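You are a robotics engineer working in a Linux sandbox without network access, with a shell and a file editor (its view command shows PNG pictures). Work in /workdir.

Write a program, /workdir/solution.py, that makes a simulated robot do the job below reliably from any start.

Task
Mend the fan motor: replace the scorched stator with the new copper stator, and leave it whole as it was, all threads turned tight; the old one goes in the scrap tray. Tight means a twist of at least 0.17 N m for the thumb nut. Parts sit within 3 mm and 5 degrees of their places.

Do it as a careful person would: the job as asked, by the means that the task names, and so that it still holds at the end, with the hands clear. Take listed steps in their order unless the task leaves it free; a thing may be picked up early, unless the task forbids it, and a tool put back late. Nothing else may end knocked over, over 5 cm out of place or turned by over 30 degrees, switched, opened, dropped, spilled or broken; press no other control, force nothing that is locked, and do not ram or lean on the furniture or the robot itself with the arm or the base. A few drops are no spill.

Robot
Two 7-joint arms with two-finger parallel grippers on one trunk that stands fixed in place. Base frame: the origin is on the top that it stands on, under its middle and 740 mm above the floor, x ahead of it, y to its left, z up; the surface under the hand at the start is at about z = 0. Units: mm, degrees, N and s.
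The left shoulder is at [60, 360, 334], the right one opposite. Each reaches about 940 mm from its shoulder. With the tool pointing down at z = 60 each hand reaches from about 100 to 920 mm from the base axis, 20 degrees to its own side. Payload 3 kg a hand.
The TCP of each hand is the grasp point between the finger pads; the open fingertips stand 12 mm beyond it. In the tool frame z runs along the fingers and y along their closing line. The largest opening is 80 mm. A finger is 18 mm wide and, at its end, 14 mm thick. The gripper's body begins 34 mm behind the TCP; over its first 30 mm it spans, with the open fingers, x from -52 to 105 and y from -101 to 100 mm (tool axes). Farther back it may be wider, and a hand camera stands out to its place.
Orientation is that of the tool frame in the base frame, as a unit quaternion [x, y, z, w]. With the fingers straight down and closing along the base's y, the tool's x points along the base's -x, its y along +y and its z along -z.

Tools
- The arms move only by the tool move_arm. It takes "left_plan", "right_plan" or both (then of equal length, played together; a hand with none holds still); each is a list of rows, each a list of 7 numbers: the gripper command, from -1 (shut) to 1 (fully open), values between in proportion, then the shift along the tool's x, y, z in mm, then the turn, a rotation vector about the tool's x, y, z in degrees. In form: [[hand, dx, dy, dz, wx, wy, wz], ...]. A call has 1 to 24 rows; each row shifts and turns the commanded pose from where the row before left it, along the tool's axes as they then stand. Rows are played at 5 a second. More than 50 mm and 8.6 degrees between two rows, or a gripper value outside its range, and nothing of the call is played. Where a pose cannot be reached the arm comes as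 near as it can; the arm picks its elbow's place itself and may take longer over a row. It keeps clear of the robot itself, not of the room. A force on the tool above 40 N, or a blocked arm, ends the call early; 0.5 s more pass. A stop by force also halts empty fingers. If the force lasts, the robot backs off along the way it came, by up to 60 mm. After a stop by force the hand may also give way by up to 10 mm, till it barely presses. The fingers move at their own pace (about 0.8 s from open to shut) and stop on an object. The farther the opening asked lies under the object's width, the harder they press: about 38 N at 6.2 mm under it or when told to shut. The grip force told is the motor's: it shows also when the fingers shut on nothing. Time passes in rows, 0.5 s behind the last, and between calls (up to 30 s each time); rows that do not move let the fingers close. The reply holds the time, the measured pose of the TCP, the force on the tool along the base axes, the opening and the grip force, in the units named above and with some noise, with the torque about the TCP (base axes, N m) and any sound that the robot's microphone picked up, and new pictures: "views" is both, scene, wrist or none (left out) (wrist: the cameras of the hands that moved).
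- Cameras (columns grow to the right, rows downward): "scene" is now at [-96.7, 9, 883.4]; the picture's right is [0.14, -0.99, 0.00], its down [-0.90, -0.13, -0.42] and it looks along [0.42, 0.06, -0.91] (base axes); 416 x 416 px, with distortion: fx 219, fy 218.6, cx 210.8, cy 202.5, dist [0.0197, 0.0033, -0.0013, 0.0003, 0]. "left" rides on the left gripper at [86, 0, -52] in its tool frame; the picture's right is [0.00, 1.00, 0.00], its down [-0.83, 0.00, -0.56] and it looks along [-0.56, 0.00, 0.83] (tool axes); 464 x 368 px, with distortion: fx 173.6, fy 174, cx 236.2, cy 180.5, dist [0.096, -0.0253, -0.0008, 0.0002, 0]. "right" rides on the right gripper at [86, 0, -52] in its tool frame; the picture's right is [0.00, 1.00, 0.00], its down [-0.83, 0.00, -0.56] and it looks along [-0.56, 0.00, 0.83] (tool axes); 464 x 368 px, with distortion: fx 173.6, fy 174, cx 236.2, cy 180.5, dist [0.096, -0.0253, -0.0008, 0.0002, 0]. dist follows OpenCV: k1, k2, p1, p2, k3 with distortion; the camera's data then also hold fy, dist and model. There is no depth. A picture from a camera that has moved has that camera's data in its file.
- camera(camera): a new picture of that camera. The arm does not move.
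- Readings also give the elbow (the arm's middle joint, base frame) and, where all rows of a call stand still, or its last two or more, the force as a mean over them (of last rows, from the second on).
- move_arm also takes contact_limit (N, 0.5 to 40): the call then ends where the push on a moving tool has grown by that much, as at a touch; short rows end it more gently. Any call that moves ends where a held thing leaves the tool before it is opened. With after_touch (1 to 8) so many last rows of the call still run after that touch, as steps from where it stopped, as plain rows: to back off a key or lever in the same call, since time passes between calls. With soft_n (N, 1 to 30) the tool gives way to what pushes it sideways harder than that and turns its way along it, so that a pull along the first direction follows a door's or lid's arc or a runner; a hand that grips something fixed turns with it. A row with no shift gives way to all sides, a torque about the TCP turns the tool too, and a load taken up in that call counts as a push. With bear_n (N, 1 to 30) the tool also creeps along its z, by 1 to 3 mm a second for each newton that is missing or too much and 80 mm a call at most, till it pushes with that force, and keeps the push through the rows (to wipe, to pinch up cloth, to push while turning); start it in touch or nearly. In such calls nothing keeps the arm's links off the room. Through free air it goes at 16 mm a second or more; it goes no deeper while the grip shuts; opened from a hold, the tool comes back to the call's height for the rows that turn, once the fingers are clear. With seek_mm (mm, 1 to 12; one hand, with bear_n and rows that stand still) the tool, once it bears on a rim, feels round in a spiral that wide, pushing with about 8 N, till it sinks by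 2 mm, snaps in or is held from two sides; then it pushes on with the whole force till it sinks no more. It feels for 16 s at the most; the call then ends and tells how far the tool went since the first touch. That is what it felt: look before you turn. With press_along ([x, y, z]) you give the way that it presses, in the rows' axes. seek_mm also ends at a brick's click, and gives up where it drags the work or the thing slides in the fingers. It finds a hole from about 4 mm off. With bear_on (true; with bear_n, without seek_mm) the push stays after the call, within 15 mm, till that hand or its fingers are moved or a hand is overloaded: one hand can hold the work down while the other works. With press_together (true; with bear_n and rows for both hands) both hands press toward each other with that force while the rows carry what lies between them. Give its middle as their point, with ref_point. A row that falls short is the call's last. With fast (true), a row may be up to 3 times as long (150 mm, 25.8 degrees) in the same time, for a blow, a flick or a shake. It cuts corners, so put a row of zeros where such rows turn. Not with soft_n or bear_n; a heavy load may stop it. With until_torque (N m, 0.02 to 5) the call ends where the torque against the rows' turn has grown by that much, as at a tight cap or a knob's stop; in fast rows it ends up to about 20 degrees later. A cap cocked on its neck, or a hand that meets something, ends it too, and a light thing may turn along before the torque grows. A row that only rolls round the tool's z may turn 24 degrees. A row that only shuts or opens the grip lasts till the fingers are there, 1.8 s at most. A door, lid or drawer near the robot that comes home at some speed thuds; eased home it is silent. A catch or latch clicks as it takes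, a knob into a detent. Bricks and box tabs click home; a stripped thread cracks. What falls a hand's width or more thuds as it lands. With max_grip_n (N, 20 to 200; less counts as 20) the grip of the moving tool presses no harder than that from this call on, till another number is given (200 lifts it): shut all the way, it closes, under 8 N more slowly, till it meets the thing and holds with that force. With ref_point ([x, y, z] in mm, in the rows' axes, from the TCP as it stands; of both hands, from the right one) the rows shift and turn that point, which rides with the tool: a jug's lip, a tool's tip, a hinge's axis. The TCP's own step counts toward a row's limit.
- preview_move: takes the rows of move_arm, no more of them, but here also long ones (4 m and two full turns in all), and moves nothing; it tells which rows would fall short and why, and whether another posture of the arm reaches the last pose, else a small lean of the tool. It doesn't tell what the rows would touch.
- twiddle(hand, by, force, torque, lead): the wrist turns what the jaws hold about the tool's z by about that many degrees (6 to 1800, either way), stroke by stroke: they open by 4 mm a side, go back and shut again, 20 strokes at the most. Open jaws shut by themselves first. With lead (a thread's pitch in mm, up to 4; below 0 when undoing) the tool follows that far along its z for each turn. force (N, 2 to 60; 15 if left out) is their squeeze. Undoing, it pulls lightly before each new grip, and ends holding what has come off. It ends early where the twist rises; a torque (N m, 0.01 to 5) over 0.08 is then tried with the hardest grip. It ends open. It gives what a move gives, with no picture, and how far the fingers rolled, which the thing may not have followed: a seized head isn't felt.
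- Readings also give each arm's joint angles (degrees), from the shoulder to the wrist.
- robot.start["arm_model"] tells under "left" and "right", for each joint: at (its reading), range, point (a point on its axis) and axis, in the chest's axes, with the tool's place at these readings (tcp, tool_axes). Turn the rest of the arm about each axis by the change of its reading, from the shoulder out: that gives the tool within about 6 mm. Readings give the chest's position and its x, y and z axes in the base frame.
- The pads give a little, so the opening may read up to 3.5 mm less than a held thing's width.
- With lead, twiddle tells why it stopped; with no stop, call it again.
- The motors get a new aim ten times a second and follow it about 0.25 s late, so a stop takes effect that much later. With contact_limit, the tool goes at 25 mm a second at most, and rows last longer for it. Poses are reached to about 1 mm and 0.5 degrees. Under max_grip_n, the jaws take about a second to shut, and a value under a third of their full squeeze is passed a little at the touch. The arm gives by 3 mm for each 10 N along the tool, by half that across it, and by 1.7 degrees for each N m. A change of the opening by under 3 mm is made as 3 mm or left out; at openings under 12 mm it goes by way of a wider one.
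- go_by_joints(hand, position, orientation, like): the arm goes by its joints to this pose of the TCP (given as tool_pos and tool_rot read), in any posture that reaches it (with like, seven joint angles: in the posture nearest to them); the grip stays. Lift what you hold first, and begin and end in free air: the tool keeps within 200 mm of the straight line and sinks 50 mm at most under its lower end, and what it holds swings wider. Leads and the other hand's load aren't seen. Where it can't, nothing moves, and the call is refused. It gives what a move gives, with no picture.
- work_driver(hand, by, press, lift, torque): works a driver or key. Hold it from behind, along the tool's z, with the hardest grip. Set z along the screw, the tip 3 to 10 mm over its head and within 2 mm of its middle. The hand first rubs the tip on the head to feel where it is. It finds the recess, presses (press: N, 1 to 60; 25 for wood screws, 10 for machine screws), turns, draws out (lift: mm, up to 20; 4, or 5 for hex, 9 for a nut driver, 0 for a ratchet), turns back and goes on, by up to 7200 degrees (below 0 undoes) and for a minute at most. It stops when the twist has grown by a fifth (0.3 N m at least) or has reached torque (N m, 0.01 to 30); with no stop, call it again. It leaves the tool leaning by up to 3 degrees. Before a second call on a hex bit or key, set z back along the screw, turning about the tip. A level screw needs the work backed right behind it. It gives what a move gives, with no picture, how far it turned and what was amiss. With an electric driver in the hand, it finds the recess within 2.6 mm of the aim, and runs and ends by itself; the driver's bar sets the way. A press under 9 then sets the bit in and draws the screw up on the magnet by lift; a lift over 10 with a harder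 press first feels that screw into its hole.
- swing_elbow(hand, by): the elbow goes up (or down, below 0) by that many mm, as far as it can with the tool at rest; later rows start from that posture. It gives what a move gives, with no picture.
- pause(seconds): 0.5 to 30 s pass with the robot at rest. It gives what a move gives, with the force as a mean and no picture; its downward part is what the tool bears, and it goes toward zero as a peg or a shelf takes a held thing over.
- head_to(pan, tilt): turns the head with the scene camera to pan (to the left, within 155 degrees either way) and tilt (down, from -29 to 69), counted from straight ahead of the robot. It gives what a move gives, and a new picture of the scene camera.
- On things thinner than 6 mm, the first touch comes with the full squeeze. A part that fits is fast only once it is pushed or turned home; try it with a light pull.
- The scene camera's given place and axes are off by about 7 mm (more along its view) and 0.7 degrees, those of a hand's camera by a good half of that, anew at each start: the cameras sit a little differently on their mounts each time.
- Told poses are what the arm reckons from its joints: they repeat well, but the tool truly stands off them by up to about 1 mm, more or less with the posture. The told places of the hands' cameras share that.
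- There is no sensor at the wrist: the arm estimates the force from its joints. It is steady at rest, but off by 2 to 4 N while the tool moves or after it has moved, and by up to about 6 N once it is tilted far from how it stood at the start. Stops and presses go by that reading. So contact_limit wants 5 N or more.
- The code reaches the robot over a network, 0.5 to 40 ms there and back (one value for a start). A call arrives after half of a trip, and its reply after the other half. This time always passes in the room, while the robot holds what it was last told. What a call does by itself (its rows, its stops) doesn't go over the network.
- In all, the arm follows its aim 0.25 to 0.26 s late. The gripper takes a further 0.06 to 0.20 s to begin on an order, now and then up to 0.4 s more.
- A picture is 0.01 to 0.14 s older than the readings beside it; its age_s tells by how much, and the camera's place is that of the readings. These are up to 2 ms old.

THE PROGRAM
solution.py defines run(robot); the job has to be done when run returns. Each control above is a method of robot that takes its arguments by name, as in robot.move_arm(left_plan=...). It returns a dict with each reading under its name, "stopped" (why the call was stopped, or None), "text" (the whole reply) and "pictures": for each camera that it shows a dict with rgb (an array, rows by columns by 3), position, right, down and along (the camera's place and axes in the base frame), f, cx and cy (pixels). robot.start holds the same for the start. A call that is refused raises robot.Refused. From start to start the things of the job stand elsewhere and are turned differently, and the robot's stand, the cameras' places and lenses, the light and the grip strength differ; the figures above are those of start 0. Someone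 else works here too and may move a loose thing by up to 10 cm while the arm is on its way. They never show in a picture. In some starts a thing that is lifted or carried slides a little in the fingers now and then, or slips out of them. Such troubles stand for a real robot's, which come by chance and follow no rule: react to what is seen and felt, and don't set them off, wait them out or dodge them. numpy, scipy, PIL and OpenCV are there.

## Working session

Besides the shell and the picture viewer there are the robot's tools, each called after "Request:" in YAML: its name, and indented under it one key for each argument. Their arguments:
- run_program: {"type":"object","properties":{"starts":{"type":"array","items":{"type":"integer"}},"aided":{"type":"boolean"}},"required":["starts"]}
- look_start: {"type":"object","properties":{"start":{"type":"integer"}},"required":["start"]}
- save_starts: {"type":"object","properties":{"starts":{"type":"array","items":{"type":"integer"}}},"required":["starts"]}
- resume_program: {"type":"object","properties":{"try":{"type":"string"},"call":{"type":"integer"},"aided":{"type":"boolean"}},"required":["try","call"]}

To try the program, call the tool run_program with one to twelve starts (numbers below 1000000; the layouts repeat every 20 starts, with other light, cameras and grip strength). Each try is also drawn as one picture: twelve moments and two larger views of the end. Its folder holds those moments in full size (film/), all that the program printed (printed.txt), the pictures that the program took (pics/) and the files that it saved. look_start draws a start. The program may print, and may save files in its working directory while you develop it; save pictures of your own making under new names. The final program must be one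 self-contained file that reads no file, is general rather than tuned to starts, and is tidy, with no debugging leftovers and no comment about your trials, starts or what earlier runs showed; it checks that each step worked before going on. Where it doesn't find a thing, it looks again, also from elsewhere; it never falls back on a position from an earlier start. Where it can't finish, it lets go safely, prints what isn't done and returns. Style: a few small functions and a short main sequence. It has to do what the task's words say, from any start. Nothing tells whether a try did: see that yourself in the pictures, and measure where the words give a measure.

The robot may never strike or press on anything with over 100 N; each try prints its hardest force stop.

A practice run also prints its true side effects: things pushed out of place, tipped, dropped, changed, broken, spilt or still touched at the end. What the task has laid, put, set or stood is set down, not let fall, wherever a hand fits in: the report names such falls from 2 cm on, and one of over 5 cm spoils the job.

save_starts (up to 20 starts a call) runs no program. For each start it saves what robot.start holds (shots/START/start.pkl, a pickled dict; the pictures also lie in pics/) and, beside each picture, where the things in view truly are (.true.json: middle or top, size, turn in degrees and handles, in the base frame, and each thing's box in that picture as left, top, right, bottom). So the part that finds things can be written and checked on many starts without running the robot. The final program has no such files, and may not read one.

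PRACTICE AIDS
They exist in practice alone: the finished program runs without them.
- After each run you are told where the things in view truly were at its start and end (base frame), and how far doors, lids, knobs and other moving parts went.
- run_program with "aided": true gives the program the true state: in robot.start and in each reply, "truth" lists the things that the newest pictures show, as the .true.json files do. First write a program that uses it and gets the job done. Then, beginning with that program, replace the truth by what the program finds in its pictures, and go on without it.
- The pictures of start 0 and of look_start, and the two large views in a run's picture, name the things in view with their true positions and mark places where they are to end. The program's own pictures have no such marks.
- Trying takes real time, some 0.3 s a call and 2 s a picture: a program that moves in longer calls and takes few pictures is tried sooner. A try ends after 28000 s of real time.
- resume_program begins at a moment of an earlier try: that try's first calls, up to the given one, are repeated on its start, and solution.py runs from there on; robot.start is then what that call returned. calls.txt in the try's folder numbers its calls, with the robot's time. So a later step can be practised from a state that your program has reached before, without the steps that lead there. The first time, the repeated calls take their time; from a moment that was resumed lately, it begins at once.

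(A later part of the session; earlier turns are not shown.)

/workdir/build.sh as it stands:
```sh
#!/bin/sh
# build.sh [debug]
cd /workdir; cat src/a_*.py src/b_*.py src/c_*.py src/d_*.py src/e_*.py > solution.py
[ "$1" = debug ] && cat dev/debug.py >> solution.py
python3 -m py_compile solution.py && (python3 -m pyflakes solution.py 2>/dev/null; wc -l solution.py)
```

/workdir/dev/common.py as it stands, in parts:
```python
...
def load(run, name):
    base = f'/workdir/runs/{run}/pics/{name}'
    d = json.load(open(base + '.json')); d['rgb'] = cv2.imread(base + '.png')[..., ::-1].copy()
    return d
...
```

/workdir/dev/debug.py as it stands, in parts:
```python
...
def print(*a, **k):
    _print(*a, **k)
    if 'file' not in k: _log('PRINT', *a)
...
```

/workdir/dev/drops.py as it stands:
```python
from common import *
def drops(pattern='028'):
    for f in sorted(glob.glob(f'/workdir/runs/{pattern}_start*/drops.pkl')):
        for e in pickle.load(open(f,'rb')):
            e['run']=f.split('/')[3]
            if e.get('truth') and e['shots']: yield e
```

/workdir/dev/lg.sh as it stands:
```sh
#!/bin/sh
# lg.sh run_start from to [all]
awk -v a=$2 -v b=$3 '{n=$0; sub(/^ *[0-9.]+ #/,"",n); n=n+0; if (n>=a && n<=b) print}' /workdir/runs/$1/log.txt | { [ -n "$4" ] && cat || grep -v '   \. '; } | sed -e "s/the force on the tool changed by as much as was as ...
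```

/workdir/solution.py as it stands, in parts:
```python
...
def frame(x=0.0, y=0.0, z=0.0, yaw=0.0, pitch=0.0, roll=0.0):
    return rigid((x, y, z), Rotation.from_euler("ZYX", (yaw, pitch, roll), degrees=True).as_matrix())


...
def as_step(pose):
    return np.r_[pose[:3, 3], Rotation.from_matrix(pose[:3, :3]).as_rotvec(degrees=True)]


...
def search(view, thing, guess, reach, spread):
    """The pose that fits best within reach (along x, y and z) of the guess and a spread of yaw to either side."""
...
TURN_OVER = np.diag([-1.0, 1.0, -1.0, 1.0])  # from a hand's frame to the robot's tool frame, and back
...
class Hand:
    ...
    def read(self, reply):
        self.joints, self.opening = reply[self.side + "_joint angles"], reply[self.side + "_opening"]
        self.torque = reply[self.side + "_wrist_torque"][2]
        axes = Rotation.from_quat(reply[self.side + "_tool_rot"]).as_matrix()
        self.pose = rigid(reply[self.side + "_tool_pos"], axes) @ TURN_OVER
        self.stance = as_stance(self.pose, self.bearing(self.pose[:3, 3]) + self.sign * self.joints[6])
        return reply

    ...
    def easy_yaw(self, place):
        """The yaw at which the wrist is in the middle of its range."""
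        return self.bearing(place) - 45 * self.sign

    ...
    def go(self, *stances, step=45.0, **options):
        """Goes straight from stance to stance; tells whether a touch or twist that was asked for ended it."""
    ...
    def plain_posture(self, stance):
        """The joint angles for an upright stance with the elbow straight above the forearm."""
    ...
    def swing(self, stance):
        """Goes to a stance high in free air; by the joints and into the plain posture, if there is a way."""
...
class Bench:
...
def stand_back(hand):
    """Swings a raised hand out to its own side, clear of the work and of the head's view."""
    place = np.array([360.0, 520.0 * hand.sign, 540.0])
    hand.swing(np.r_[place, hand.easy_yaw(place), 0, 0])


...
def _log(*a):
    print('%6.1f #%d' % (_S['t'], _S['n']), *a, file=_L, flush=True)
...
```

```bash
cd /workdir && dev/lg.sh 030_start0 20 70 all | head -90
```

```text
 40.7 #20 r move 1 [328.0 212.2 149.8 171.1 -0.1 0.0] o 80.0 F [-0.7 0.7 1.3] Tz -0.04 q [42 29 24 108 -16 45 -95] 
 43.5 #21 r move 11 [336.4 261.8 140.0 -129.1 0.0 0.0] o 80.0 F [-1.2 -0.4 0.9] Tz -0.03 q [37 41 33 95 -27 52 -148] 
 44.6 #22 r move 3 [335.8 261.5 210.3 -129.2 0.1 0.0] o 80.0 F [-0.6 -0.2 -0.1] Tz 0.12 q [35 35 37 93 -24 58 -150] 
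 46.2 #23 r go_b 0 {'hand': 'right'} [335.5 261.5 210.3 -129.2 0.1 0.0] o 80.0 F [0.0 -1.1 0.0] Tz -0.09 q [63 29 2 94 -1 55 -163] 
 47.4 #24 r move 3 [336.0 262.1 139.7 -128.7 -0.0 0.1] o 80.0 F [-1.2 0.1 0.8] Tz -0.14 q [62 35 3 96 -3 48 -163] 
 48.1 #25 r move 1 pic [335.7 262.0 139.8 -128.7 -0.0 0.1] o 80.0 F [-0.7 -0.1 0.1] Tz -0.13 q [62 35 3 96 -3 48 -163] 
 48.1 #25 spot rotor block True [0.9] [358.2 268.2 -4.6 -90.2] err [-1.9 -1.7 -4.6] yaw -0.2 tilt 0
 48.1 #25 mount right [ 1.06 0.08 -6.58 -0.02 -0.11 -0.26]
 49.3 #26 r move 1 [335.9 261.4 149.7 -128.7 0.1 0.2] o 80.0 F [-1.2 0.6 -0.7] Tz 0.01 q [62 34 3 96 -3 49 -163] 
 54.6 #27 r move 24 [290.1 175.9 150.0 66.6 0.1 0.1] o 80.0 F [-1.3 -0.3 -1.7] Tz 0.0 q [92 22 -26 119 15 40 -10] 
 56.8 #28 r move 8 [277.8 155.0 179.7 25.7 0.1 0.1] o 80.0 F [0.0 -0.6 -0.9] Tz -0.18 q [103 17 -36 124 15 42 30] 
 57.5 #29 r move 1 [279.2 155.0 209.6 25.7 0.1 0.0] o 80.0 F [-0.3 0.2 0.0] Tz -0.21 q [103 13 -37 123 11 46 33] 
 59.3 #30 r go_b 0 {'hand': 'right'} [278.3 155.2 209.6 25.8 0.0 0.0] o 80.0 F [0.7 -0.7 -1.3] Tz -0.17 q [68 10 -1 123 0 45 40] 
 60.0 #31 r move 1 [277.7 154.8 179.6 25.8 0.1 0.0] o 80.0 F [-1.5 0.5 0.6] Tz -0.1 q [68 13 -1 124 0 41 40] 
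 60.7 #32 r move 1 pic [277.5 154.6 179.6 25.8 0.0 0.0] o 80.0 F [-1.4 0.4 0.4] Tz -0.1 q [68 13 -1 124 0 41 40] 
 60.7 #32 spot motor True [0.07 0.7 ] [ 255.1 140.7 -0.3 -132.1] err [ 0.1 -0.3 -0.3] yaw -0.1 tilt 0
 63.1 #33 r move 2 [277.9 154.7 149.6 25.8 0.1 0.0] o 80.0 F [0.2 -0.3 0.1] Tz 0.14 q [68 17 -1 125 0 37 40] 
 68.5 #34 r move 24 [318.1 217.8 150.1 -171.3 0.1 -0.1] o 80.0 F [-1.4 -0.2 1.0] Tz -0.15 q [43 29 24 108 -17 45 -111] 
 70.4 #35 r move 7 [328.6 232.3 150.0 -130.7 0.1 -0.2] o 80.0 F [-1.9 -2.3 0.0] Tz -0.11 q [37 34 31 103 -23 48 -149] 
 71.3 #36 r move 2 [328.6 232.6 209.8 -130.8 0.1 -0.2] o 80.0 F [-0.2 0.0 -1.0] Tz -0.1 q [34 29 34 102 -20 54 -151] 
 72.9 #37 r go_b 0 {'hand': 'right'} [328.7 232.5 209.9 -130.8 0.0 0.0] o 80.0 F [-0.8 -0.3 -0.2] Tz -0.11 q [63 24 2 102 -1 52 -162] 
 73.8 #38 r move 2 [327.2 232.5 149.8 -130.3 -0.2 0.1] o 80.0 F [0.3 0.1 1.1] Tz -0.07 q [62 30 3 104 -2 45 -162] 
 74.5 #39 r move 1 pic [327.3 232.5 150.2 -130.3 -0.0 0.1] o 80.0 F [0.5 0.3 0.8] Tz -0.06 q [62 30 3 104 -2 45 -162] 
 74.5 #39 spot rotor block True [0.94] [360.7 270.5 0.7 -90. ] err [0.7 0.5 0.7] yaw -0.0 tilt 0
 75.5 #40 r move 1 [327.3 232.5 150.2 -130.3 -0.0 0.1] o 80.0 F [0.5 0.3 0.9] Tz -0.06 q [62 30 3 104 -2 45 -162] 
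 80.2 #41 r move 21 [242.7 -12.3 149.8 160.7 -0.2 0.0] o 80.0 F [-1.1 0.8 -0.7] Tz -0.01 q [64 -5 -1 157 0 28 -98] 
 81.0 #42 r move 1 pic [242.6 -12.2 149.8 160.8 -0.3 0.1] o 80.0 F [-1.1 0.8 -0.6] Tz -0.01 q [64 -5 -1 157 0 28 -98] 
 81.0 #42 spot new stator False [0.16 0.25] [ 288.9 -28.9 0. -121.6] err [-25.1 1.1 0. ] yaw 39.4 tilt 0
 82.6 #43 r move 5 cl [242.5 -12.3 169.8 160.8 -0.3 0.1] o 80.0 F [0.3 -1.2 -2.1] Tz 0.17 q [68 -9 -6 157 -1 32 -97] 
 82.6 #43 PRINT Trying again: the new stator is not where it was.
 83.5 #44 r move 1 [242.6 -12.2 149.6 160.8 -0.3 0.2] o 80.0 F [-0.7 -0.1 2.3] Tz -0.02 q [68 -5 -6 157 0 28 -98] 
 86.6 #45 r move 13 [226.4 100.7 150.0 -126.3 0.1 0.1] o 80.0 F [0.7 -0.1 1.3] Tz -0.08 q [69 7 0 139 0 32 -163] 
 87.4 #46 r move 1 pic [226.3 100.7 150.1 -126.3 0.2 0.1] o 80.0 F [0.7 -0.1 1.3] Tz -0.08 q [69 7 0 139 0 32 -163] 
 87.4 #46 spot motor True [0.73] [ 254.7 140.7 0.4 -131.9] err [-0.3 -0.3 0.4] yaw 0.1 tilt 0
 88.4 #47 r move 1 [226.3 100.7 150.1 -126.3 0.2 0.1] o 80.0 F [0.7 -0.1 1.3] Tz -0.07 q [69 7 0 139 0 32 -163] 
 93.8 #48 r move 24 [269.3 -0.6 250.8 104.9 -0.2 -0.1] o 80.0 F [-0.6 0.7 -0.2] Tz -0.03 q [69 -16 -10 149 -3 46 -42] 
 95.5 #49 r move 6 [268.7 -0.5 399.7 104.4 -0.1 0.1] o 80.0 F [1.0 0.1 0.2] Tz 0.07 q [68 -25 -7 134 -3 70 -41] 
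 99.0 #50 r go_b 0 {'hand': 'right'} [360.0 -520.5 539.9 17.1 0.0 0.0] o 80.0 F [-1.3 1.2 0.3] Tz -0.13 q [-28 -37 0 122 0 94 -45] 
 102.3 #51 l go_b 0 {'hand': 'left'} [269.7 -0.4 400.0 -105.0 0.3 0.0] o 80.0 F [-0.4 -1.4 0.5] Tz 0.05 q [58 -25 1 134 0 71 -45] 
 105.3 #52 l move 12 [269.1 -1.3 174.5 -104.9 0.2 -0.1] o 80.0 F [-1.0 -1.0 2.3] Tz -0.02 q [56 -5 3 152 0 33 -45] 
 109.3 #53 l move 17 [254.3 139.9 173.8 146.6 0.3 0.2] o 80.0 F [-0.1 -1.3 1.4] Tz -0.08 q [67 -30 -25 173 -21 36 -150] 
 110.2 #54 l move 2 [254.5 140.8 209.7 146.8 0.0 0.1] o 80.0 F [-1.1 -0.3 -0.8] Tz -0.04 q [67 -38 -23 171 -20 45 -150] 
 111.5 #55 l go_b 0 {'hand': 'left'} [254.4 140.7 210.2 146.8 -0.0 0.3] o 80.0 F [-0.7 -1.7 1.0] Tz -0.07 q [49 -36 -1 172 0 43 -164] 
 112.5 #56 l move 2 [254.8 141.1 173.6 146.3 -0.0 -0.5] o 80.0 F [0.4 0.1 1.7] Tz 0.02 q [66 -30 -23 173 -20 36 -151] 
 113.2 #57 l move 1 pic [255.0 141.1 174.0 146.3 0.0 -0.4] o 80.0 F [0.4 -0.1 1.5] Tz 0.01 q [65 -30 -23 173 -20 36 -151] 
 113.2 #57 spot motor True [0.64 0.64] [ 251.1 145.3 -0.4 -132.1] err [-3.6 3.6 -0.4] yaw -0.1 tilt 0
 115.6 #58 l move 1 [255.0 141.0 169.4 146.2 0.1 -0.5] o 80.0 F [0.6 0.0 1.9] Tz -0.02 q [68 -29 -26 173 -23 35 -149] 
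 120.0 #59 l move 19 [251.3 80.4 169.4 -93.3 0.1 0.1] o 80.0 F [-0.2 1.4 0.7] Tz -0.04 q [54 -18 1 166 0 31 -37] 
 120.7 #60 l move 1 pic [251.3 80.5 169.4 -93.4 0.1 0.1] o 80.0 F [-0.4 1.3 0.8] Tz -0.05 q [54 -18 1 166 0 31 -37] 
 120.7 #60 spot motor True [0.63 0.74] [ 253. 136.3 0.3 -132.1] err [-1.9 -4.4 0.3] yaw -0.1 tilt 0
 123.3 #61 l move 1 [251.3 80.4 169.4 -93.4 0.1 0.1] o 80.0 F [-0.2 1.4 0.7] Tz -0.04 q [54 -18 1 166 0 31 -37] 
 126.1 #62 l move 11 [282.0 183.1 194.2 -33.4 -0.1 -0.2] o 80.0 F [-0.7 -1.1 -0.3] Tz -0.03 q [5 -43 42 172 38 48 -21] 
 126.9 #63 l move 1 [282.1 182.8 210.1 -33.5 -0.1 -0.2] o 80.0 F [-0.7 -1.1 0.0] Tz -0.12 q [6 -46 40 172 36 52 -20] 
 128.4 #64 l go_b 0 {'hand': 'left'} [282.2 182.4 210.3 -33.5 -0.1 -0.1] o 80.0 F [-0.6 -0.4 2.3] Tz -0.03 q [30 -38 10 173 9 44 -1] 
 129.2 #65 l move 1 [282.2 182.0 194.3 -33.5 0.1 -0.1] o 80.0 F [-1.3 -1.4 1.3] Tz -0.06 q [16 -38 29 173 26 44 -13] 
 129.9 #66 l move 1 pic [282.1 182.0 194.3 -33.5 -0.0 -0.1] o 80.0 F [-1.3 -1.3 1.1] Tz -0.07 q [16 -38 29 173 26 44 -13] 
 129.9 #66 spot motor True [0.68 0.68] [ 258.2 136. 0.1 -132. ] err [ 2.6 -4.2 0.1] yaw -0.0 tilt 0
 132.1 #67 l move 1 [282.2 183.2 173.4 -33.5 -0.0 -0.1] o 80.0 F [-1.3 -0.8 2.1] Tz 0.01 q [6 -37 42 173 38 42 -20] 
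 134.8 #68 l move 11 [255.2 141.2 173.6 26.5 0.1 0.4] o 80.0 F [-0.7 0.6 2.0] Tz -0.01 q [2 -43 58 170 50 49 40] 
 135.7 #69 l move 2 [254.4 140.7 210.2 26.5 -0.1 0.2] o 80.0 F [-1.1 -1.7 -0.8] Tz -0.06 q [5 -50 52 169 46 58 41] 
 137.8 #70 l go_b 0 {'hand': 'left'} [254.5 141.0 210.3 26.7 -0.2 0.2] o 80.0 F [0.0 -2.2 2.7] Tz 0.05 q [47 -36 1 172 1 43 74] 
```

```bash
cd /workdir && dev/lg.sh 030_start0 99 109 all | cut -c1-330 | head -20; W=400 dev/lg.sh 030_start0 105 107 all | tail -4; echo; W=400 dev/lg.sh 030_start12 543 553 all; grep -n "preview" runs/030_start12/calls.txt | head -5 | cut -c1-300
```

```text
 201.5 #99 r move 1 pic [265.7 29.7 150.6 -139.5 -0.1 0.2] o 80.0 F [-0.7 -1.6 1.0] Tz 0.01 q [61 1 0 148 0 30 -158] 
 201.5 #99 locate new stator 4 70 None [314.6 -29.4 -1.4 -70.6 -0.0 -0.0] fit 0.64 err [ 0.6 0.6 -1.4] yaw 0.4 tilt 0
 201.5 #99 locate new stator 4 25 None [314.6 -29.4 -1.4 19.4 0.0 -0.0] fit 0.64 err [ 0.6 0.6 -1.4] yaw 0.4 tilt 0
 201.5 #99 FOUND new stator None [87.0 158.0 18.0] tilt 0 fit 0.64 err [ 0.6 0.6 -1.4] yaw 0.4 tilt 0
 227.7 #100 r move 1 [265.8 29.7 150.4 -139.5 -0.1 0.2] o 25.3 F [-0.6 -1.6 0.8] Tz 0.0 q [61 1 0 148 0 30 -158] 
 228.5 #101 r move 1 [265.7 29.7 150.5 -139.5 -0.1 0.2] o 25.3 F [-0.7 -1.7 0.8] Tz 0.0 q [61 1 0 148 0 30 -158] 
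 234.3 #102 r move 23 [292.1 -223.1 68.0 -180.0 0.0 -0.3] o 25.3 F [0.3 0.0 1.9] Tz -0.02 q [-40 -40 98 169 87 40 -204] 
 235.8 #103 r move 5 [292.2 -224.8 209.0 -180.0 -0.1 -0.5] o 25.3 F [0.1 2.4 -0.9] Tz 0.04 q [-16 -64 57 172 55 69 -189] 
 239.5 #104 r go_b 0 {'hand': 'right'} [292.3 -224.1 209.8 -179.9 0.0 -0.1] o 25.3 F [-1.0 1.0 1.5] Tz 0.02 q [66 -54 -46 173 -43 58 -119] 
 240.4 #105 r move 5 [292.5 -223.9 173.9 -179.8 0.0 -0.2] o 25.3 F [-0.5 -0.2 0.6] Tz 0.13 q [76 -56 -63 173 -59 59 -110] ["right hand out of reach approached as far as the arm can: row 2 (r
 240.4 #105 PRINT Trying again: the right hand fell short of [ 293. -224. 70. 180. 0. -0.].
 240.4 #105 STEP take_off ['thumb nut'] cpu 45
 240.4 #105 range [ -5. 230.]
 241.6 #106 r move 1 [292.5 -223.9 173.8 -179.8 0.0 -0.2] o 40.3 F [-0.5 -0.2 0.7] Tz 0.13 q [76 -56 -63 173 -59 59 -110] 
 242.5 #107 r move 1 [292.6 -224.1 172.5 -179.8 0.0 -0.2] o 40.3 F [-0.8 -0.4 1.1] Tz 0.15 q [76 -56 -63 173 -59 59 -110] ["right hand out of reach approached as far as the arm can: row 1 (r
 242.5 #107 PRINT Trying again: the right hand fell short of [ 292. -224. 160. 180. 0. -0.].
 242.5 #107 range [ -5. 230.]
 243.6 #108 r move 1 [292.6 -224.1 172.5 -179.8 0.0 -0.2] o 40.3 F [-0.8 -0.4 1.0] Tz 0.15 q [76 -56 -63 173 -59 59 -110] ["right hand out of reach approached as far as the arm can: row 1 (r
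 243.6 #108 PRINT Trying again: the right hand fell short of [ 293. -224. 160. 180. 0. -0.].
 243.6 #108 range [ -5. 230.]
 241.6 #106 r move 1 [292.5 -223.9 173.8 -179.8 0.0 -0.2] o 40.3 F [-0.5 -0.2 0.7] Tz 0.13 q [76 -56 -63 173 -59 59 -110] 
 242.5 #107 r move 1 [292.6 -224.1 172.5 -179.8 0.0 -0.2] o 40.3 F [-0.8 -0.4 1.1] Tz 0.15 q [76 -56 -63 173 -59 59 -110] ["right hand out of reach approached as far as the arm can: row 1 (row 1: the arm would meet the robot's body; short by 13.0 mm and 0.0 degrees)"]
 242.5 #107 PRINT Trying again: the right hand fell short of [ 292. -224. 160. 180. 0. -0.].
 242.5 #107 range [ -5. 230.]

1097.0 #543 r move 4 cl [293.5 -178.2 32.0 105.3 0.2 0.0] o 55.7 F [1.5 0.8 -0.4] Tz 0.13 q [37 11 -4 170 -19 -2 -53] ["stopped in row 3: TOUCH
1097.0 #543 lower True [0.6 0.1 1. 0.1 0.2 0. ]
1097.9 #544 r move 1 [293.5 -178.1 32.0 105.2 0.2 0.0] o 67.8 F [1.2 0.8 1.8] Tz 0.14 q [37 11 -4 170 -19 -2 -53] 
1099.2 #545 r move 4 [293.5 -177.7 76.4 105.2 -0.0 0.2] o 67.8 F [0.2 0.6 -0.6] Tz 0.24 q [20 -1 18 173 4 8 -70] 
1100.0 #546 r move 1 pic [293.8 -177.6 76.6 105.2 0.2 0.0] o 67.8 F [0.3 0.4 -0.7] Tz 0.24 q [20 -1 18 173 3 8 -69] 
1100.0 #546 spot scrap tray True [0.81] [ 292.7 -169.4 1.4 -90. ] err [2.7 0.6 1.4] yaw -0.0 tilt 0
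1100.0 #546 STEP fit ['new stator' 'motor' 27.0 180] cpu 289
1101.0 #547 r move 1 [293.8 -177.6 76.5 105.2 0.2 0.0] o 77.8 F [0.3 0.5 -0.6] Tz 0.24 q [20 -1 18 173 3 8 -69] 
1102.5 #548 r move 4 [293.4 -177.2 149.7 105.3 0.0 0.0] o 77.8 F [-0.8 -1.5 0.2] Tz 0.14 q [15 -24 30 173 25 30 -83] 
1107.9 #549 r move 24 [180.0 124.1 148.7 121.3 0.4 0.2] o 77.8 F [0.1 -0.8 0.7] Tz 0.11 q [23 15 51 136 -21 35 -30] 
1109.6 #550 r move 11 [156.0 188.9 148.4 124.9 0.2 0.2] o 77.8 F [2.4 -0.9 0.1] Tz 0.26 q [33 25 47 124 -28 41 -25] ['right hand out of reach approached as far as the arm can: row 6 (row 6: the arm would meet the other arm; short by 11.0 mm and 1.0 degrees)']
1109.6 #550 PRINT Trying again: the right hand fell short of [143. 224. 77. 127. -0. 0.].
1110.6 #551 r move 1 [155.9 189.0 149.9 124.9 0.2 0.2] o 77.8 F [1.2 -0.3 -0.7] Tz 0.17 q [33 25 47 124 -27 41 -25] 
1111.3 #552 r move 7 [155.9 188.9 149.8 124.9 0.2 0.2] o 77.8 F [1.2 -0.4 -0.6] Tz 0.18 q [33 25 47 124 -27 41 -25] ['right hand out of reach approached as far as the arm can: row 1 (row 1: the arm would meet the other arm; short by 9.0 mm and 0.0 degrees)']
1111.3 #552 PRINT Trying again: the right hand fell short of [143. 224. 77. 127. -0. 0.].
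1112.4 #553 r move 1 [155.9 188.9 149.8 124.9 0.2 0.2] o 77.8 F [1.2 -0.3 -0.8] Tz 0.17 q [33 25 47 124 -27 41 -25] 
299:299 559.2 s preview_move
309:309 575.4 s preview_move
334:334 646.0 s preview_move
451:451 934.5 s preview_move
461:461 947.2 s preview_move
```

```bash
cd /workdir && grep -l "would fall short\|fall short" runs/*/printed.txt | head; grep -h "fall short" runs/02[4-9]*/printed.txt runs/02[4-9]*/log.txt 2>/dev/null | cut -c1-420 | sed -e 's/[0-9.]\+/N/g' | sort | uniq -c | sort -rn | head -12
```

```text
      2   N #N right hand would fall short: row N, N, N, N, N, N, N, N, N, N, N, N, N, N, N, N, N (row N: the arm would meet the robot's body; short by N mm and N degrees; no clear posture reaches the last pose from here; it does with the tool turned by [N, N, N] degrees about the base axes)
```

```bash
cd /workdir && python3 - <<'E'
import pickle
s=pickle.load(open('shots/12/start.pkl','rb'))
m=s['arm_model']
for side in ('left','right'):
    print(side, m[side].keys() if isinstance(m[side],dict) else type(m[side]))
    for j in (m[side]['joints'] if 'joints' in m[side] else []): print('  ',j)
E
ls dev
```

```text
left dict_keys(['at', 'range', 'point', 'axis', 'slides', 'tcp', 'tool_axes'])
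right dict_keys(['at', 'range', 'point', 'axis', 'slides', 'tcp', 'tool_axes'])
common.py
debug.py
dims.py
drops.py
e1.py
e10.py
e11.py
e12.py
e13.py
e14.py
e15.py
e2.py
e3.py
e4.py
e5.py
e6.py
e7.py
e8.py
e9.py
inject.sh
ins.py
kin.py
layouts.py
lg.sh
lib0.py
lib1.py
mont.py
p1.py
p2.py
p3.py
p4.py
p5.py
p6.py
p7.py
p8.py
sub.py
sum.sh
t1.py
t10.py
t2.py
t20.py
t21.py
t22.py
t23.py
t3.py
t30.py
t31.py
t32.py
t4.py
t5.py
t6.py
t7.py
t8.py
t9.py
tools.py
vis.py
x1.py
x2.py
x24.py
x25.py
x26.py
x28.py
x29.py
x30.py
```

```bash
cd /workdir && python3 - <<'E'
import pickle
s=pickle.load(open('shots/12/start.pkl','rb'))
m=s['arm_model']
for side in ('left','right'):
    print(side, m[side]['range'])
print(m['left']['at']); print(m['left']['point']); print(m['left']['axis'])
E
cat dev/x25.py | head -40
```

```text
left [[-164.0, 164.0], [-99.0, 99.0], [-164.0, 164.0], [6.0, 174.0], [-164.0, 164.0], [-33.0, 179.0], [-209.0, 119.0]]
right [[-164.0, 164.0], [-99.0, 99.0], [-164.0, 164.0], [6.0, 174.0], [-164.0, 164.0], [-33.0, 179.0], [-209.0, 119.0]]
[6.3, -0.75, 4.42, 126.33, 0.04, 54.39, 10.66]
[[60.0, 360.0, 0.0], [60.0, 360.0, 0.0], [55.9, 360.5, 316.0], [137.0, 345.1, 317.1], [491.0, 278.3, 160.7], [491.0, 278.3, 160.7], [577.5, 262.0, 53.8]]
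[[0.0, 0.0, -1.0], [0.1097, 0.994, 0.0], [0.013, -0.0014, -0.9999], [0.186, 0.9826, 0.001], [-0.7992, 0.1507, 0.5819], [0.1855, 0.9826, 0.0004], [-0.0006, -0.0003, 1.0]]

def _run(robot):
    import re
    bench = Bench(robot)
    for hand in bench.hands:
        hand.go(np.r_[hand.aim[:2], 400.0, hand.aim[3:]])
        rest = np.array([360.0, 520.0 * hand.sign, 540.0, 0, 0, 0]); rest[3] = hand.easy_yaw(rest)
        hand.swing(rest)
    hand = bench.hands[0]
    def probe(path):
        poses = [frame(*s) @ TURN_OVER for s in [hand.aim] + path]
        rows = [[-0.15, *map(float, as_step(inv(a) @ b))] for a, b in zip(poses, poses[1:])]
        t = robot.preview_move(right_plan=rows)['text']
        m = re.search(r'\(row (\d+): ([^;]*)', t)
        return (path[int(m.group(1)) - 1][[2, 3]].round().tolist(), m.group(2)[-12:]) if m else 'ok'
    hand.grip(34)
    for pan in (-45, 0, 45, -90):
        hand.swing(np.r_[MIDDLE, 400.0, hand.easy_yaw(MIDDLE), 0, 0])
        robot.head_to(pan=pan, tilt=62)
        hand.swing(np.r_[200, 110, 200.0, 100, 0, 0])
        for x, y in ((92, 152), (47, 167), (2, 183)):
            try:
                hand.go(np.r_[x, y, 150, 100, 0, 0])
            except Setback as s:
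                _log(pan, x, y, s); continue
            _log(pan, x, y, np.round(hand.joints).tolist())
            if x < 10:
                hand.swing(hand.aim); _log('  swung', np.round(hand.joints).tolist())
            b = hand.aim - (0, 0, 40, 0, 0, 0)
            _log('    up', probe([b + (0, 0, 0, 10 * k, 0, 0) for k in range(19)]), 'down', probe([b - (0, 0, 0, 10 * k, 0, 0) for k in range(12)]),
                 'rise', probe([b + (0, 0, 10 * k, 0, 0, 0) for k in range(20)]), 'sink', probe([b - (0, 0, 10 * k, 0, 0, 0) for k in range(8)]))
        hand.go(np.r_[200, 110, 150, 100, 0, 0]); hand.go(np.r_[200, 110, 250, 100, 0, 0])
```

```bash
cd /workdir && cat > dev/x31.py <<'E'

def _run(robot):
    import re
    bench = Bench(robot)
    for hand in bench.hands:
        hand.go(np.r_[hand.aim[:2], 400.0, hand.aim[3:]])
        stand_back(hand)
    hand, left = bench.hands
    robot.head_to(pan=-45, tilt=62)
    def probe(path):
        poses = [frame(*s) @ TURN_OVER for s in [hand.aim] + path]
        rows = [[0.9, *map(float, as_step(inv(a) @ b))] for a, b in zip(poses, poses[1:])]
        t = robot.preview_move(right_plan=rows)['text']
        m = re.search(r'\(row (\d+): ([^;]*)', t)
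        if 'shown' not in _S and m: _S['shown'] = 1; _log(t)
        return '%3d%s' % (norm(path[int(m.group(1)) - 1][:2] - left.shoulder), m.group(2)[-3]) if m else ' ok '
    hand.swing(np.r_[260, 110, 200.0, hand.easy_yaw((260, 110)), 0, 0])
    for q1 in (None, 60, 90, -120):
        if q1 is not None:
            b = 28.0; st = np.r_[left.shoulder + 448 * np.array([np.cos(np.radians(b)), np.sin(np.radians(b))]), 721, b - 45, 0, 0]
            like = left.plain_posture(st); like[0], like[2] = q1, -b - q1
            o = Rotation.from_matrix((frame(*st) @ TURN_OVER)[:3, :3]).as_quat().tolist()
            try: left.read(robot.go_by_joints(hand='left', position=st[:3].tolist(), orientation=o, like=like.tolist()))
            except robot.Refused as e: _log('refused', e); continue
            _log('like', like.round())
        _log('LEFT', np.round(left.joints))
        for d in (-30, -60, -90):
            for z in (30, 100, 160):
                out = []
                for roll in (-90, -45, 0, 45, 90):
                    pts = [left.shoulder + r * np.array([np.cos(np.radians(d)), np.sin(np.radians(d))]) for r in range(290, 60, -10)]
                    out.append(probe([np.r_[p, z, d + 180 + roll, 0, 0] for p in pts]))
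                _log('dir', d, 'z', z, *out)
E
./build.sh debug; cat dev/x31.py >> solution.py
```

```text
1575 solution.py
```

Request:
run_program:
  starts: [12]
  aided: true

```text
start 12: the program ran to its end; ended at 23 s after 189 calls; force stops 0; side effects: none; picture: runs/031_start12/film.png
truly, at the start (base frame, mm): motor base middle [357.0, 27.0, 52.0], turned -81.0 degrees; copper stator middle [137.0, 230.0, 20.0], turned -144.0 degrees; rotor middle [357.0, 27.0, 71.0], turned -81.0 degrees; bearing bracket middle [357.0, 27.0, 82.0], turned -81.0 degrees; thumb nut middle [350.0, 75.0, 101.0], turned -81.0 degrees; thumb nut middle [364.0, -20.0, 101.0], turned -81.0 degrees; scorched stator middle [357.0, 27.0, 47.0], turned -81.0 degrees; scrap top [290.0, -170.0, 4.0], turned -90.0 degrees; fan motor leaflet middle [614.0, 145.0, 133.0], turned -92.0 degrees; rotor block middle [360.0, 270.0, 10.0], turned -90.0 degrees; primary coil middle [340.0, -405.0, 14.0], turned -90.0 degrees; scrap tray middle [290.0, -170.0, 11.0], turned -90.0 degrees; fibre spacer middle [342.0, -498.0, 20.0], turned -90.0 degrees; iron yoke middle [430.0, -540.0, 12.0], turned -90.0 degrees; primary coil middle [250.0, -405.0, 14.0], turned -90.0 degrees
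truly, at the end (base frame, mm): motor base middle [357.0, 27.0, 52.0], turned -81.0 degrees; copper stator middle [137.0, 230.0, 20.0], turned -144.0 degrees; rotor middle [357.0, 27.0, 71.0], turned -81.0 degrees; bearing bracket middle [357.0, 27.0, 82.0], turned -81.0 degrees; thumb nut middle [350.0, 75.0, 101.0], turned -81.0 degrees; scorched stator middle [357.0, 27.0, 47.0], turned -81.0 degrees; scrap top [290.0, -170.0, 4.0], turned -90.0 degrees; rotor block middle [360.0, 270.0, 10.0], turned -90.0 degrees; scrap tray middle [290.0, -170.0, 11.0], turned -90.0 degrees; fan motor leaflet middle [614.0, 145.0, 133.0], turned -92.0 degrees
```

```bash
cd /workdir && grep -v '   \. ' runs/031_start12/log.txt | cut -c1-400 | sed 's/^ *[0-9.]* #[0-9]* //'
```

```text
LEFT [-28. -37.  -0. 123.  -0.  94. -45.]
right hand would fall short: row 10, 11, 12, 13, 14, 15, 16, 17, 18, 19, 20, 21, 22, 23 (row 10: the arm would meet the robot's body; short by 9.0 mm and 0.0 degrees; no clear posture reaches the last pose from here)
dir -30 z 30 200o 160o 150o 170o 200o
dir -30 z 100 200o 160a 160a 160a 200o
dir -30 z 160 160a 160a 160a 160a 180a
dir -60 z 30 200o 160a 160a 170a 200o
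dir -60 z 100 200o 180a 180a 189a 200o
dir -60 z 160 189a 189a 189a 189a 200a
dir -90 z 30 290o 290o 160a 290o 290o
dir -90 z 100 190o 290o 180a 290o 190o
dir -90 z 160 280o 290o 180a 290o 190a
like [ 60.   0. -88.  57.   0. 123. -45.]
LEFT [ 52.  -1. -79.  57.  -1. 123. -44.]
dir -30 z 30 200o 160o 150o 170o 200o
dir -30 z 100 200o 160o 150o 160o 200o
dir -30 z 160 170a 140o 130a 170a 170a
dir -60 z 30 200o 160o 150o 170o 200o
dir -60 z 100 200o 160o 150o 160o 200o
dir -60 z 160 160a 140o 109a 140a 160a
dir -90 z 30 290o 290o 150o 290o 290o
dir -90 z 100 190o 290o 150o 290o 190o
dir -90 z 160 280o 290o 140a 290o 160a
like [  90.    0. -118.   57.    0.  123.  -45.]
LEFT [ 52.  -1. -79.  57.  -1. 123. -44.]
dir -30 z 30 200o 160o 150o 170o 200o
dir -30 z 100 200o 160o 150o 160o 200o
dir -30 z 160 160a 140o 120a 160a 160a
dir -60 z 30 200o 160o 150o 170o 200o
dir -60 z 100 200o 160o 150o 160o 200o
dir -60 z 160 160a 140o 109a 140a 160a
dir -90 z 30 290o 290o 150o 290o 290o
dir -90 z 100 190o 290o 150o 290o 190o
dir -90 z 160 280o 290o 140a 290o 160a
like [-120.    0.   92.   57.    0.  123.  -45.]
LEFT [ 52.  -0. -79.  57.  -1. 123. -45.]
dir -30 z 30 200o 160o 150o 170o 200o
dir -30 z 100 200o 160o 150o 160o 200o
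dir -30 z 160 160a 140o 120a 160a 160a
dir -60 z 30 200o 160o 150o 170o 200o
dir -60 z 100 200o 160o 150o 160o 200o
dir -60 z 160 160a 140o 109a 140a 160a
dir -90 z 30 290o 290o 150o 290o 290o
dir -90 z 100 190o 290o 150o 290o 190o
dir -90 z 160 280o 290o 140a 290o 160a
END cpu 1
```

View /workdir/runs/031_start12/film.png

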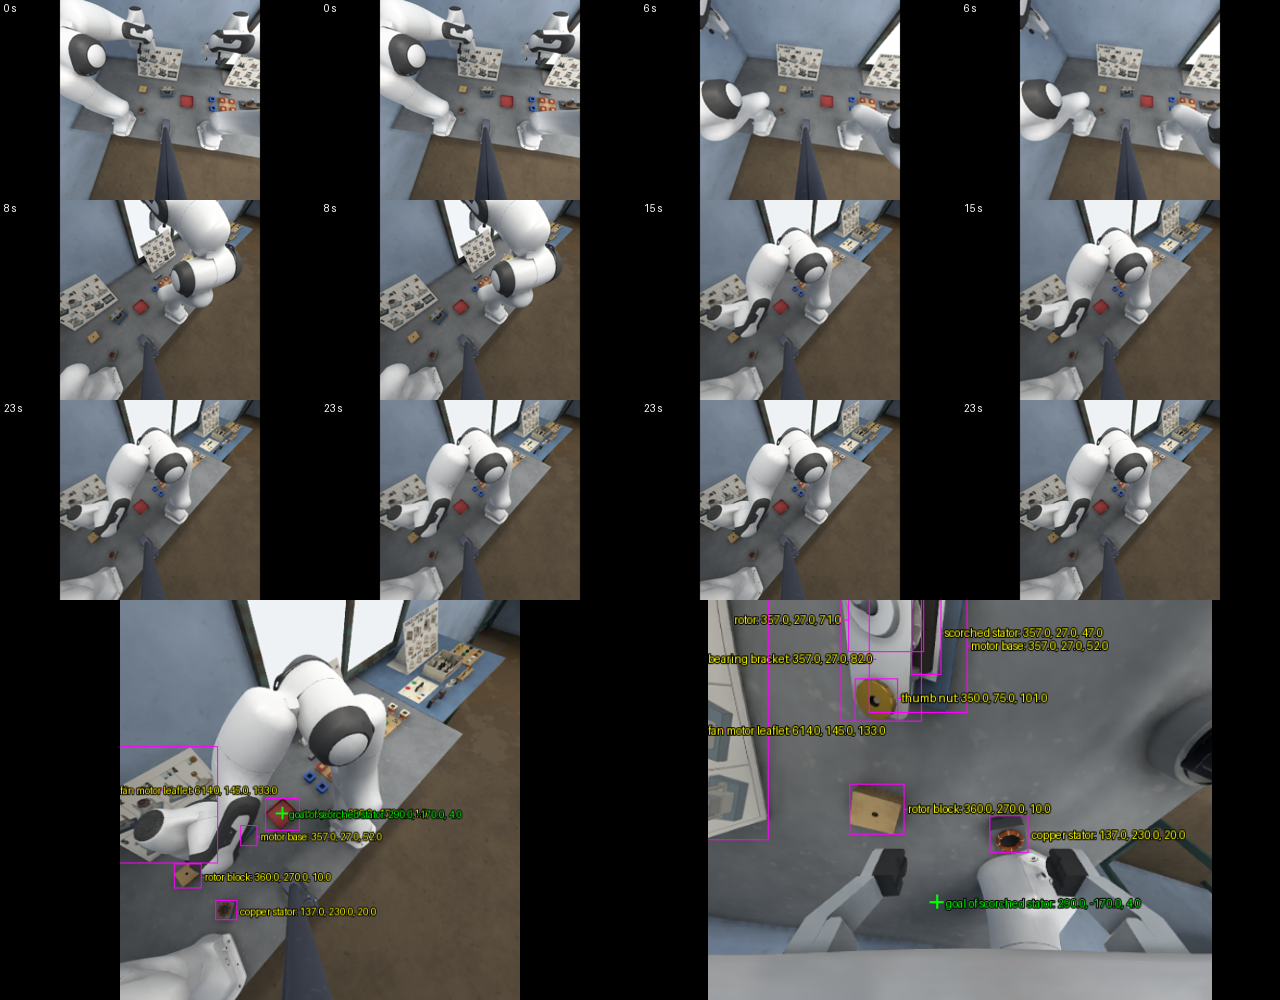

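```bash
cd /workdir && dev/lg.sh 030_start11 570 640 | grep -v spot | head -30; dev/lg.sh 030_start6 300 600 | grep 'INJ\|PRINT\|FOUND\|locate' | head -24; cat dev/p2.py | head -50
```

```text
 943.1 #570 PRINT Trying again: the rotor slipped out of the fingers.
 949.9 #573 LOST rotor at [-35.0 -0.0 116.0]
 978.5 #592 locate rotor 4 70 None [250.1 240.5 8.7 -41.2 0.0 78.0] fit 0.36 err [-1.1 0.6 -2.3] yaw 0.0 tilt 79
1017.0 #605 locate rotor 8 25 None [250.8 240.0 9.5 -41.0 0.0 78.0] fit 0.40 err [-0.2 -0.1 -1.5] yaw 0.0 tilt 79
1017.0 #605 FOUND rotor None [-71.0 -113.0 20.0] tilt 78 fit 0.40 err [-0.2 -0.1 -1.5] yaw 0.0 tilt 79
1017.0 #605 LOST collar at [-35.0 0.0 175.0]
1068.8 #621 locate collar 4 70 None [456.6 56.0 62.5 -53.1 -41.9 -167.1] fit 0.54 err [ 249.5 -137.9 35.9] yaw 0.0 tilt 79
1109.0 #634 locate collar 8 25 None [459.1 53.8 61.2 91.2 7.5 121.4] fit 0.59 err [ 253.3 -138.4 35.6] yaw 0.0 tilt 79
1109.0 #634 FOUND collar None [15.0 161.0 58.0] tilt 121 fit 0.59 err [ 253.3 -138.4 35.6] yaw 0.0 tilt 79
1109.0 #634 PRINT Trying again: I cannot get at the collar.
1145.5 #640 LOST collar at [15.0 157.0 61.0]
 649.1 #352 INJECT rotor
 656.1 #358 PRINT Trying again: the rotor slipped out of the fingers.
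 677.6 #373 locate rotor 4 70 motor [322.4 121.3 18.2 -59.2 0.0 0.0] fit 0.56 err [1.4 0.3 0.2] yaw 0.0 tilt 0
 723.1 #392 locate rotor 8 25 motor [322.4 121.3 18.2 -59.2 0.0 0.0] fit 0.54 err [1.4 0.3 0.2] yaw 0.0 tilt 0
 723.1 #392 FOUND rotor motor [0.0 0.0 71.0] tilt 0 fit 0.54 err [1.4 0.3 0.2] yaw 0.0 tilt 0
 771.2 #405 locate collar 4 70 rotor [322.4 121.3 77.2 -59.2 0.0 0.0] fit 0.41 err [0.4 0.3 0.2] yaw 0.0 tilt 0
 817.8 #424 locate collar 4 70 rotor [322.4 121.3 77.2 -59.2 0.0 0.0] fit 0.43 err [0.4 0.3 0.2] yaw 0.0 tilt 0
 862.9 #443 locate collar 8 25 rotor [322.4 121.3 77.2 -59.2 0.0 0.0] fit 0.44 err [0.4 0.3 0.2] yaw 0.0 tilt 0
 916.4 #459 locate collar 4 70 rotor [322.4 121.3 77.2 -59.2 0.0 0.0] fit 0.32 err [0.4 0.3 0.2] yaw 0.0 tilt 0
 960.4 #476 locate collar 4 70 None [516.5 14.4 61.8 -177.6 60.5 -30.1] fit 0.25 -
1003.8 #493 locate collar 4 70 None [524.2 4.4 55.6 -126.5 45.6 42.6] fit 0.54 err [ 197.9 -116.7 -23.8] yaw 0.0 tilt 0
1041.4 #506 locate collar 8 25 None [515.3 4.3 60.8 101.4 16.9 122.8] fit 0.62 err [ 197.6 -116.7 -23.8] yaw 0.0 tilt 0
1041.4 #506 FOUND collar None [201.0 110.0 58.0] tilt 121 fit 0.62 err [ 197.6 -116.7 -23.8] yaw 0.0 tilt 0
1041.4 #506 PRINT Trying again: I cannot get at the collar.
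1090.9 #519 locate collar 4 70 None [524.3 4.3 55.5 -22.3 -57.1 19.2] fit 0.67 err [ 198. -116.7 -23.9] yaw 0.0 tilt 0
1090.9 #519 locate collar 4 25 None [515.3 4.1 61.0 58.2 -41.3 133.1] fit 0.69 err [ 197.6 -116.9 -23.5] yaw 0.0 tilt 0
1090.9 #519 FOUND collar None [202.0 110.0 58.0] tilt 121 fit 0.69 err [ 197.6 -116.9 -23.5] yaw 0.0 tilt 0
1090.9 #519 PRINT Trying again: I cannot get at the collar.
1142.3 #532 locate collar 4 70 None [524.3 4.3 55.4 -16.2 -58.1 14.1] fit 0.69 err [ 198. -116.7 -24.1] yaw 0.0 tilt 0
1142.3 #532 locate collar 4 25 None [515.3 4.2 60.9 119.5 39.0 131.3] fit 0.69 err [ 197.6 -116.8 -23.7] yaw 0.0 tilt 0
1142.3 #532 FOUND collar None [202.0 110.0 58.0] tilt 121 fit 0.69 err [ 197.6 -116.8 -23.7] yaw 0.0 tilt 0
1142.3 #532 PRINT Trying again: I cannot get at the collar.
1195.5 #545 locate collar 4 70 None [515.2 4.2 61.3 -114.8 35.2 -129.2] fit 0.70 err [ 197.5 -116.8 -23.3] yaw 0.0 tilt 0
1195.5 #545 locate collar 4 25 None [515.2 4.3 61.3 101.8 18.9 122.6] fit 0.70 err [ 197.5 -116.7 -23.2] yaw 0.0 tilt 0
from drops import *
KINDS = {'leaflet': LEAFLET, 'scrap tray': TRAY, 'motor': BASE, 'rotor block': BLOCK, 'new stator': STATOR, 'scorched stator': SCORCHED, 'rotor': ROTOR, 'bracket': BRACKET, 'thumb nut': NUT}
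def scene(e):
    things = {i: Thing(n, KINDS[n], None, p @ frame(yaw=-90) if n == 'leaflet' else p) for i, (n, p, h) in e['things'].items()}
    for i, (n, p, h) in e['things'].items():
        if h:
            host = [t for t in things.values() if t.name == h][0]
            things[i].rest_on(host, inv(host.pose) @ p)
    part = things.pop(e['index'])
    if part.kind is not ROTOR: Thing('collar', COLLAR, things[6], frame(z=59))
    m = things[2].pose
    seats = {ROTOR.shape: [m @ frame(z=18), things[3].pose @ frame(z=2)], STATOR.shape: [m @ frame(z=27)], BRACKET.shape: [m @ frame(z=58.5)], NUT.shape: [m @ frame(x, 0, 102) for x in STUDS]}[part.kind.shape]
    return part, [t for t in things.values() if not t.host], seats
def views_of(e, known, tags):
    out = []
    for t, pic, hp, op in e['shots']:
        if t in tags:
            v = View(pic, e['mount']); v.free[318:] = 0
            v.hide(tuple(p for s in (-1, 1) for p in (Prism(18, 15, 1, -12, 6, 0, s * (round(op / 2) + 7.5)), Prism(22, 28, 1, 6, 34, 0, s * (round(op / 2) + 19)))), hp, 1)
            v.colours; v.account_for(known)
            out.append(v)
    return out
if __name__ == '__main__':
    _lk = likeness
    def likeness(views, fields, shape, poses, count):
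        r = _lk(views, fields, shape, poses, count)
        if len(poses) < 6: global last; last = r
        return r
    import common; common.likeness = likeness
    for n, e in enumerate(drops()):
        if n % 2 != int(sys.argv[1]): continue
        t0 = time.time()
        part, known, seats = scene(e)
        views = views_of(e, known, ('last', 'near'))
        heights = cv2.erode(relief([t.skin() for t in known]), np.ones((2, 2)))
        t = e['truth']
        pose, fit = locate(views, part, heights, np.array(t['centre'][:2]) + (10, -10), 30, seats)
        c = apply(pose, middle_of(part.kind.shape))
        print(n, e['run'][9:], part.name, len(views), 'err', (c - t['centre']).round(1), 'tilt', round(tilt_of(pose)), t['tilt'], 'fits', last.round(2), '%.0fs' % (time.time() - t0), end=' ')
        other = Thing('x', COLLAR if part.kind is ROTOR else ROTOR if part.kind is BRACKET else BRACKET if part.kind is NUT else NUT)
        part.local = pose; views = views_of(e, known + [part], ('last', 'near'))
        pose, fit = locate(views, other, heights, np.array(t['centre'][:2]), 70, [])
        print('| other', last.round(2), apply(inv(part.pose), pose[:3, 3]).round() if other.kind is COLLAR else '', flush=True)
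```

```bash
cd /workdir && dev/lg.sh 030_start11 378 390 | head -5;  W=170 dev/lg.sh 030_start11 455 466 all | head -18; echo ...; W=250 dev/lg.sh 030_start11 485 490 all; echo; dev/lg.sh 030_start11 190 222 | head -20; grep -h 'survey\|spot scrap' runs/030_start0/log.txt | cut -c1-250
```

```text
 546.1 #378 PRINT Trying again: the scorched stator slipped out of the fingers.
 551.2 #381 spot motor True [0.79] [ 309.9 104.8 0.3 -103.5] err [-0.1 0.8 0.3] yaw 0.5 tilt 0
 555.9 #384 spot scrap tray False [0.08 0.16] [156.5 123.5 -0. -81.8] err [78.5 8.5 -0. ] yaw 26.2 tilt 0
 562.4 #388 pick_out scrap tray True [0.9] [ 77.9 114.7 0.7 -108.3 0. -0. ] err [-0.1 -0.3 0.7] yaw -0.3 tilt 0
 562.4 #388 LOST scorched stator at [-17.0 -158.0 33.0]
 749.5 #455 r move 9 cl [132.0 97.1 18.5 -107.6 -0.1 -0.1] o 25.2 F [0.9 0.7 1.4] Tz 0.09 q [49 29 24 139 -41 18 -141] 
 750.2 #456 r move 1 pic [132.1 96.9 18.5 -107.6 -0.1 -0.1] o 25.2 F [0.9 0.7 1.4] Tz 0.09 q [49 29 24 139 -41 18 -141] 
 750.2 #456 spot scrap tray True [0.84] [ 78.2 113.9 -0.7 -107.5] err [ 0.2 -1.1 -0.7] yaw 0.5 tilt 0
 751.0 #457 r move 1 [131.9 97.0 19.6 -107.6 -0.1 -0.1] o 25.2 F [0.9 0.7 1.7] Tz 0.01 q [49 29 24 139 -41 18 -141] 
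 752.1 #458 r move 1 grip [131.9 97.0 19.5 -107.6 -0.1 -0.1] o 2.3 F [0.7 0.8 1.8] Tz 0.01 q [49 29 24 139 -41 18 -141] 
 752.8 #459 r move 1 pic [131.9 97.0 19.6 -107.6 -0.1 -0.1] o 2.3 F [0.7 0.8 1.7] Tz 0.02 q [49 29 24 139 -41 18 -141] 
 752.8 #459 inhand scrap tray fit 0.84 seen [ -0.1 -56. -20.8 -0. -0. -0.1] kept [ 0. -56. -20.3 0. 0. 0. ] err [-0.5 -1.1 -0.6] yaw 0.4 tilt 0
 753.8 #460 r move 2 [131.6 97.3 31.5 -107.6 -0.1 -0.1] o 2.3 F [2.1 0.3 -0.7] Tz -0.06 q [47 27 27 140 -39 19 -142] 
 754.7 #461 r move 1 [132.2 97.1 41.7 -107.6 -0.1 -0.1] o 2.3 F [0.4 0.6 -1.6] Tz -0.19 q [45 26 29 140 -37 20 -144] 
 758.5 #462 r move 24 [109.5 110.2 41.4 144.0 -0.3 -0.1] o 0.0 F [1.4 0.0 0.9] Tz -0.21 q [71 23 10 140 -13 16 -50] ['stopped in row 17: the held thing left the tool
 758.5 #462 PRINT Trying again: the right hand was stopped: stopped in row 17: the held thing left the tool
 759.6 #463 r move 1 [109.5 110.3 41.4 144.0 -0.3 -0.3] o 0.0 F [0.8 1.1 0.9] Tz -0.21 q [71 23 10 140 -13 16 -50] 
 762.7 #464 r move 13 [179.6 80.9 34.9 -135.0 -0.1 -0.0] o 0.0 F [1.2 0.1 0.7] Tz 0.11 q [45 25 23 141 -34 17 -125] 
 763.4 #465 r move 1 pic [179.8 81.0 35.2 -135.1 -0.1 -0.0] o 0.0 F [1.1 0.1 0.6] Tz 0.11 q [45 25 23 141 -34 17 -125] 
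 763.4 #465 inhand scrap tray fit 0.07 seen [ 0.2 -56. -29.2 -0. -0.5 -0. ] kept [ 0. -56. -20.3 0. 0. 0. ] err [ 7.2 -40.4 14.9] yaw -25.1 tilt 0
 764.4 #466 r move 2 [179.8 81.0 35.2 -135.1 -0.1 -0.0] o 0.0 F [1.1 0.1 0.6] Tz 0.1 q [45 25 23 141 -34 17 -125] 
...
 806.0 #485 r move 24 [130.8 184.8 60.1 90.0 0.0 0.2] o 55.9 F [1.5 1.2 -3.1] Tz -0.03 q [56 30 24 125 -25 28 10] 
 806.7 #486 r move 1 [130.9 184.7 60.2 90.0 0.0 0.2] o 55.9 F [1.4 1.2 -3.3] Tz -0.04 q [56 30 24 125 -25 28 10] 
 807.4 #487 r move 1 pic [130.9 184.7 60.2 90.0 0.0 0.2] o 55.9 F [1.5 1.2 -3.3] Tz -0.04 q [56 30 24 125 -25 28 10] 
 807.4 #487 spot scrap tray True [0.46 0.77] [ 127.7 169. -0.8 -110.8] err [ 0.7 1. -0.8] yaw 0.2 tilt 0
 815.5 #488 r move 1 [130.9 184.6 59.1 90.0 0.0 0.2] o 55.9 F [1.1 0.7 -2.3] Tz -0.04 q [56 30 24 125 -25 28 10] 
 816.2 #489 r move 3 [130.9 186.0 59.0 89.1 0.0 0.2] o 55.9 F [0.9 1.1 -2.5] Tz -0.06 q [56 30 24 125 -25 28 11] ['right hand out of reach approached as far as the arm can: row 1 (row 1: the arm would meet the other arm; short by 3.0 mm and 2.0 degre
 816.2 #489 PRINT Trying again: the right hand fell short of [130. 194. 59. 84. -0. 0.].
 817.5 #490 r move 1 [131.1 186.6 59.2 89.1 0.0 0.2] o 55.9 F [0.7 1.1 -2.1] Tz -0.08 q [51 32 28 124 -30 30 14] 

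 287.8 #191 spot motor True [0.65] [ 311.2 106.2 0.3 -102.9] err [1.2 1.2 0.3] yaw 0.1 tilt 0
 292.7 #195 spot motor True [0.63] [ 311.5 106.2 0. -102.9] err [1.5 1.2 0. ] yaw 0.1 tilt 0
 300.7 #202 spot motor True [0.64] [ 311.1 106.1 0.2 -103. ] err [1.1 1. 0.2] yaw 0.0 tilt 0
 305.5 #206 spot motor True [0.63] [ 311.6 106.2 0.2 -103. ] err [1.6 1.2 0.2] yaw 0.0 tilt 0
 313.4 #213 spot motor True [0.65] [ 311.1 106.1 0.3 -103. ] err [1.1 1.1 0.3] yaw 0.0 tilt 0
 318.2 #217 spot motor True [0.63] [ 311.8 106. 0.1 -102.9] err [1.7 1. 0.1] yaw 0.1 tilt 0
 320.3 #218 PRINT Trying again: I cannot get at the thumb nut.
 320.3 #218 range [-12. 223.]
   0.0 #0 STEP survey [] cpu 0
  13.9 #6 survey right [('leaflet', [512.0, 175.0, -99.0]), ('scrap tray', [268.0, -175.0, -90.0]), ('motor', [233.0, 133.0, -132.0]), ('rotor block', [336.0, 262.0, -90.0]), ('new stator', [289.0, -29.0, -122.0])]
 150.7 #76 spot scrap tray True [0.41 0.82] [ 289.7 -166.8    0.2  -89.9] err [-0.3  3.2  0.2] yaw 0.1 tilt 0
 163.2 #82 spot scrap tray True [0.83] [ 292.5 -167.9   -0.3  -90. ] err [ 2.5  2.1 -0.3] yaw 0.0 tilt 0
```

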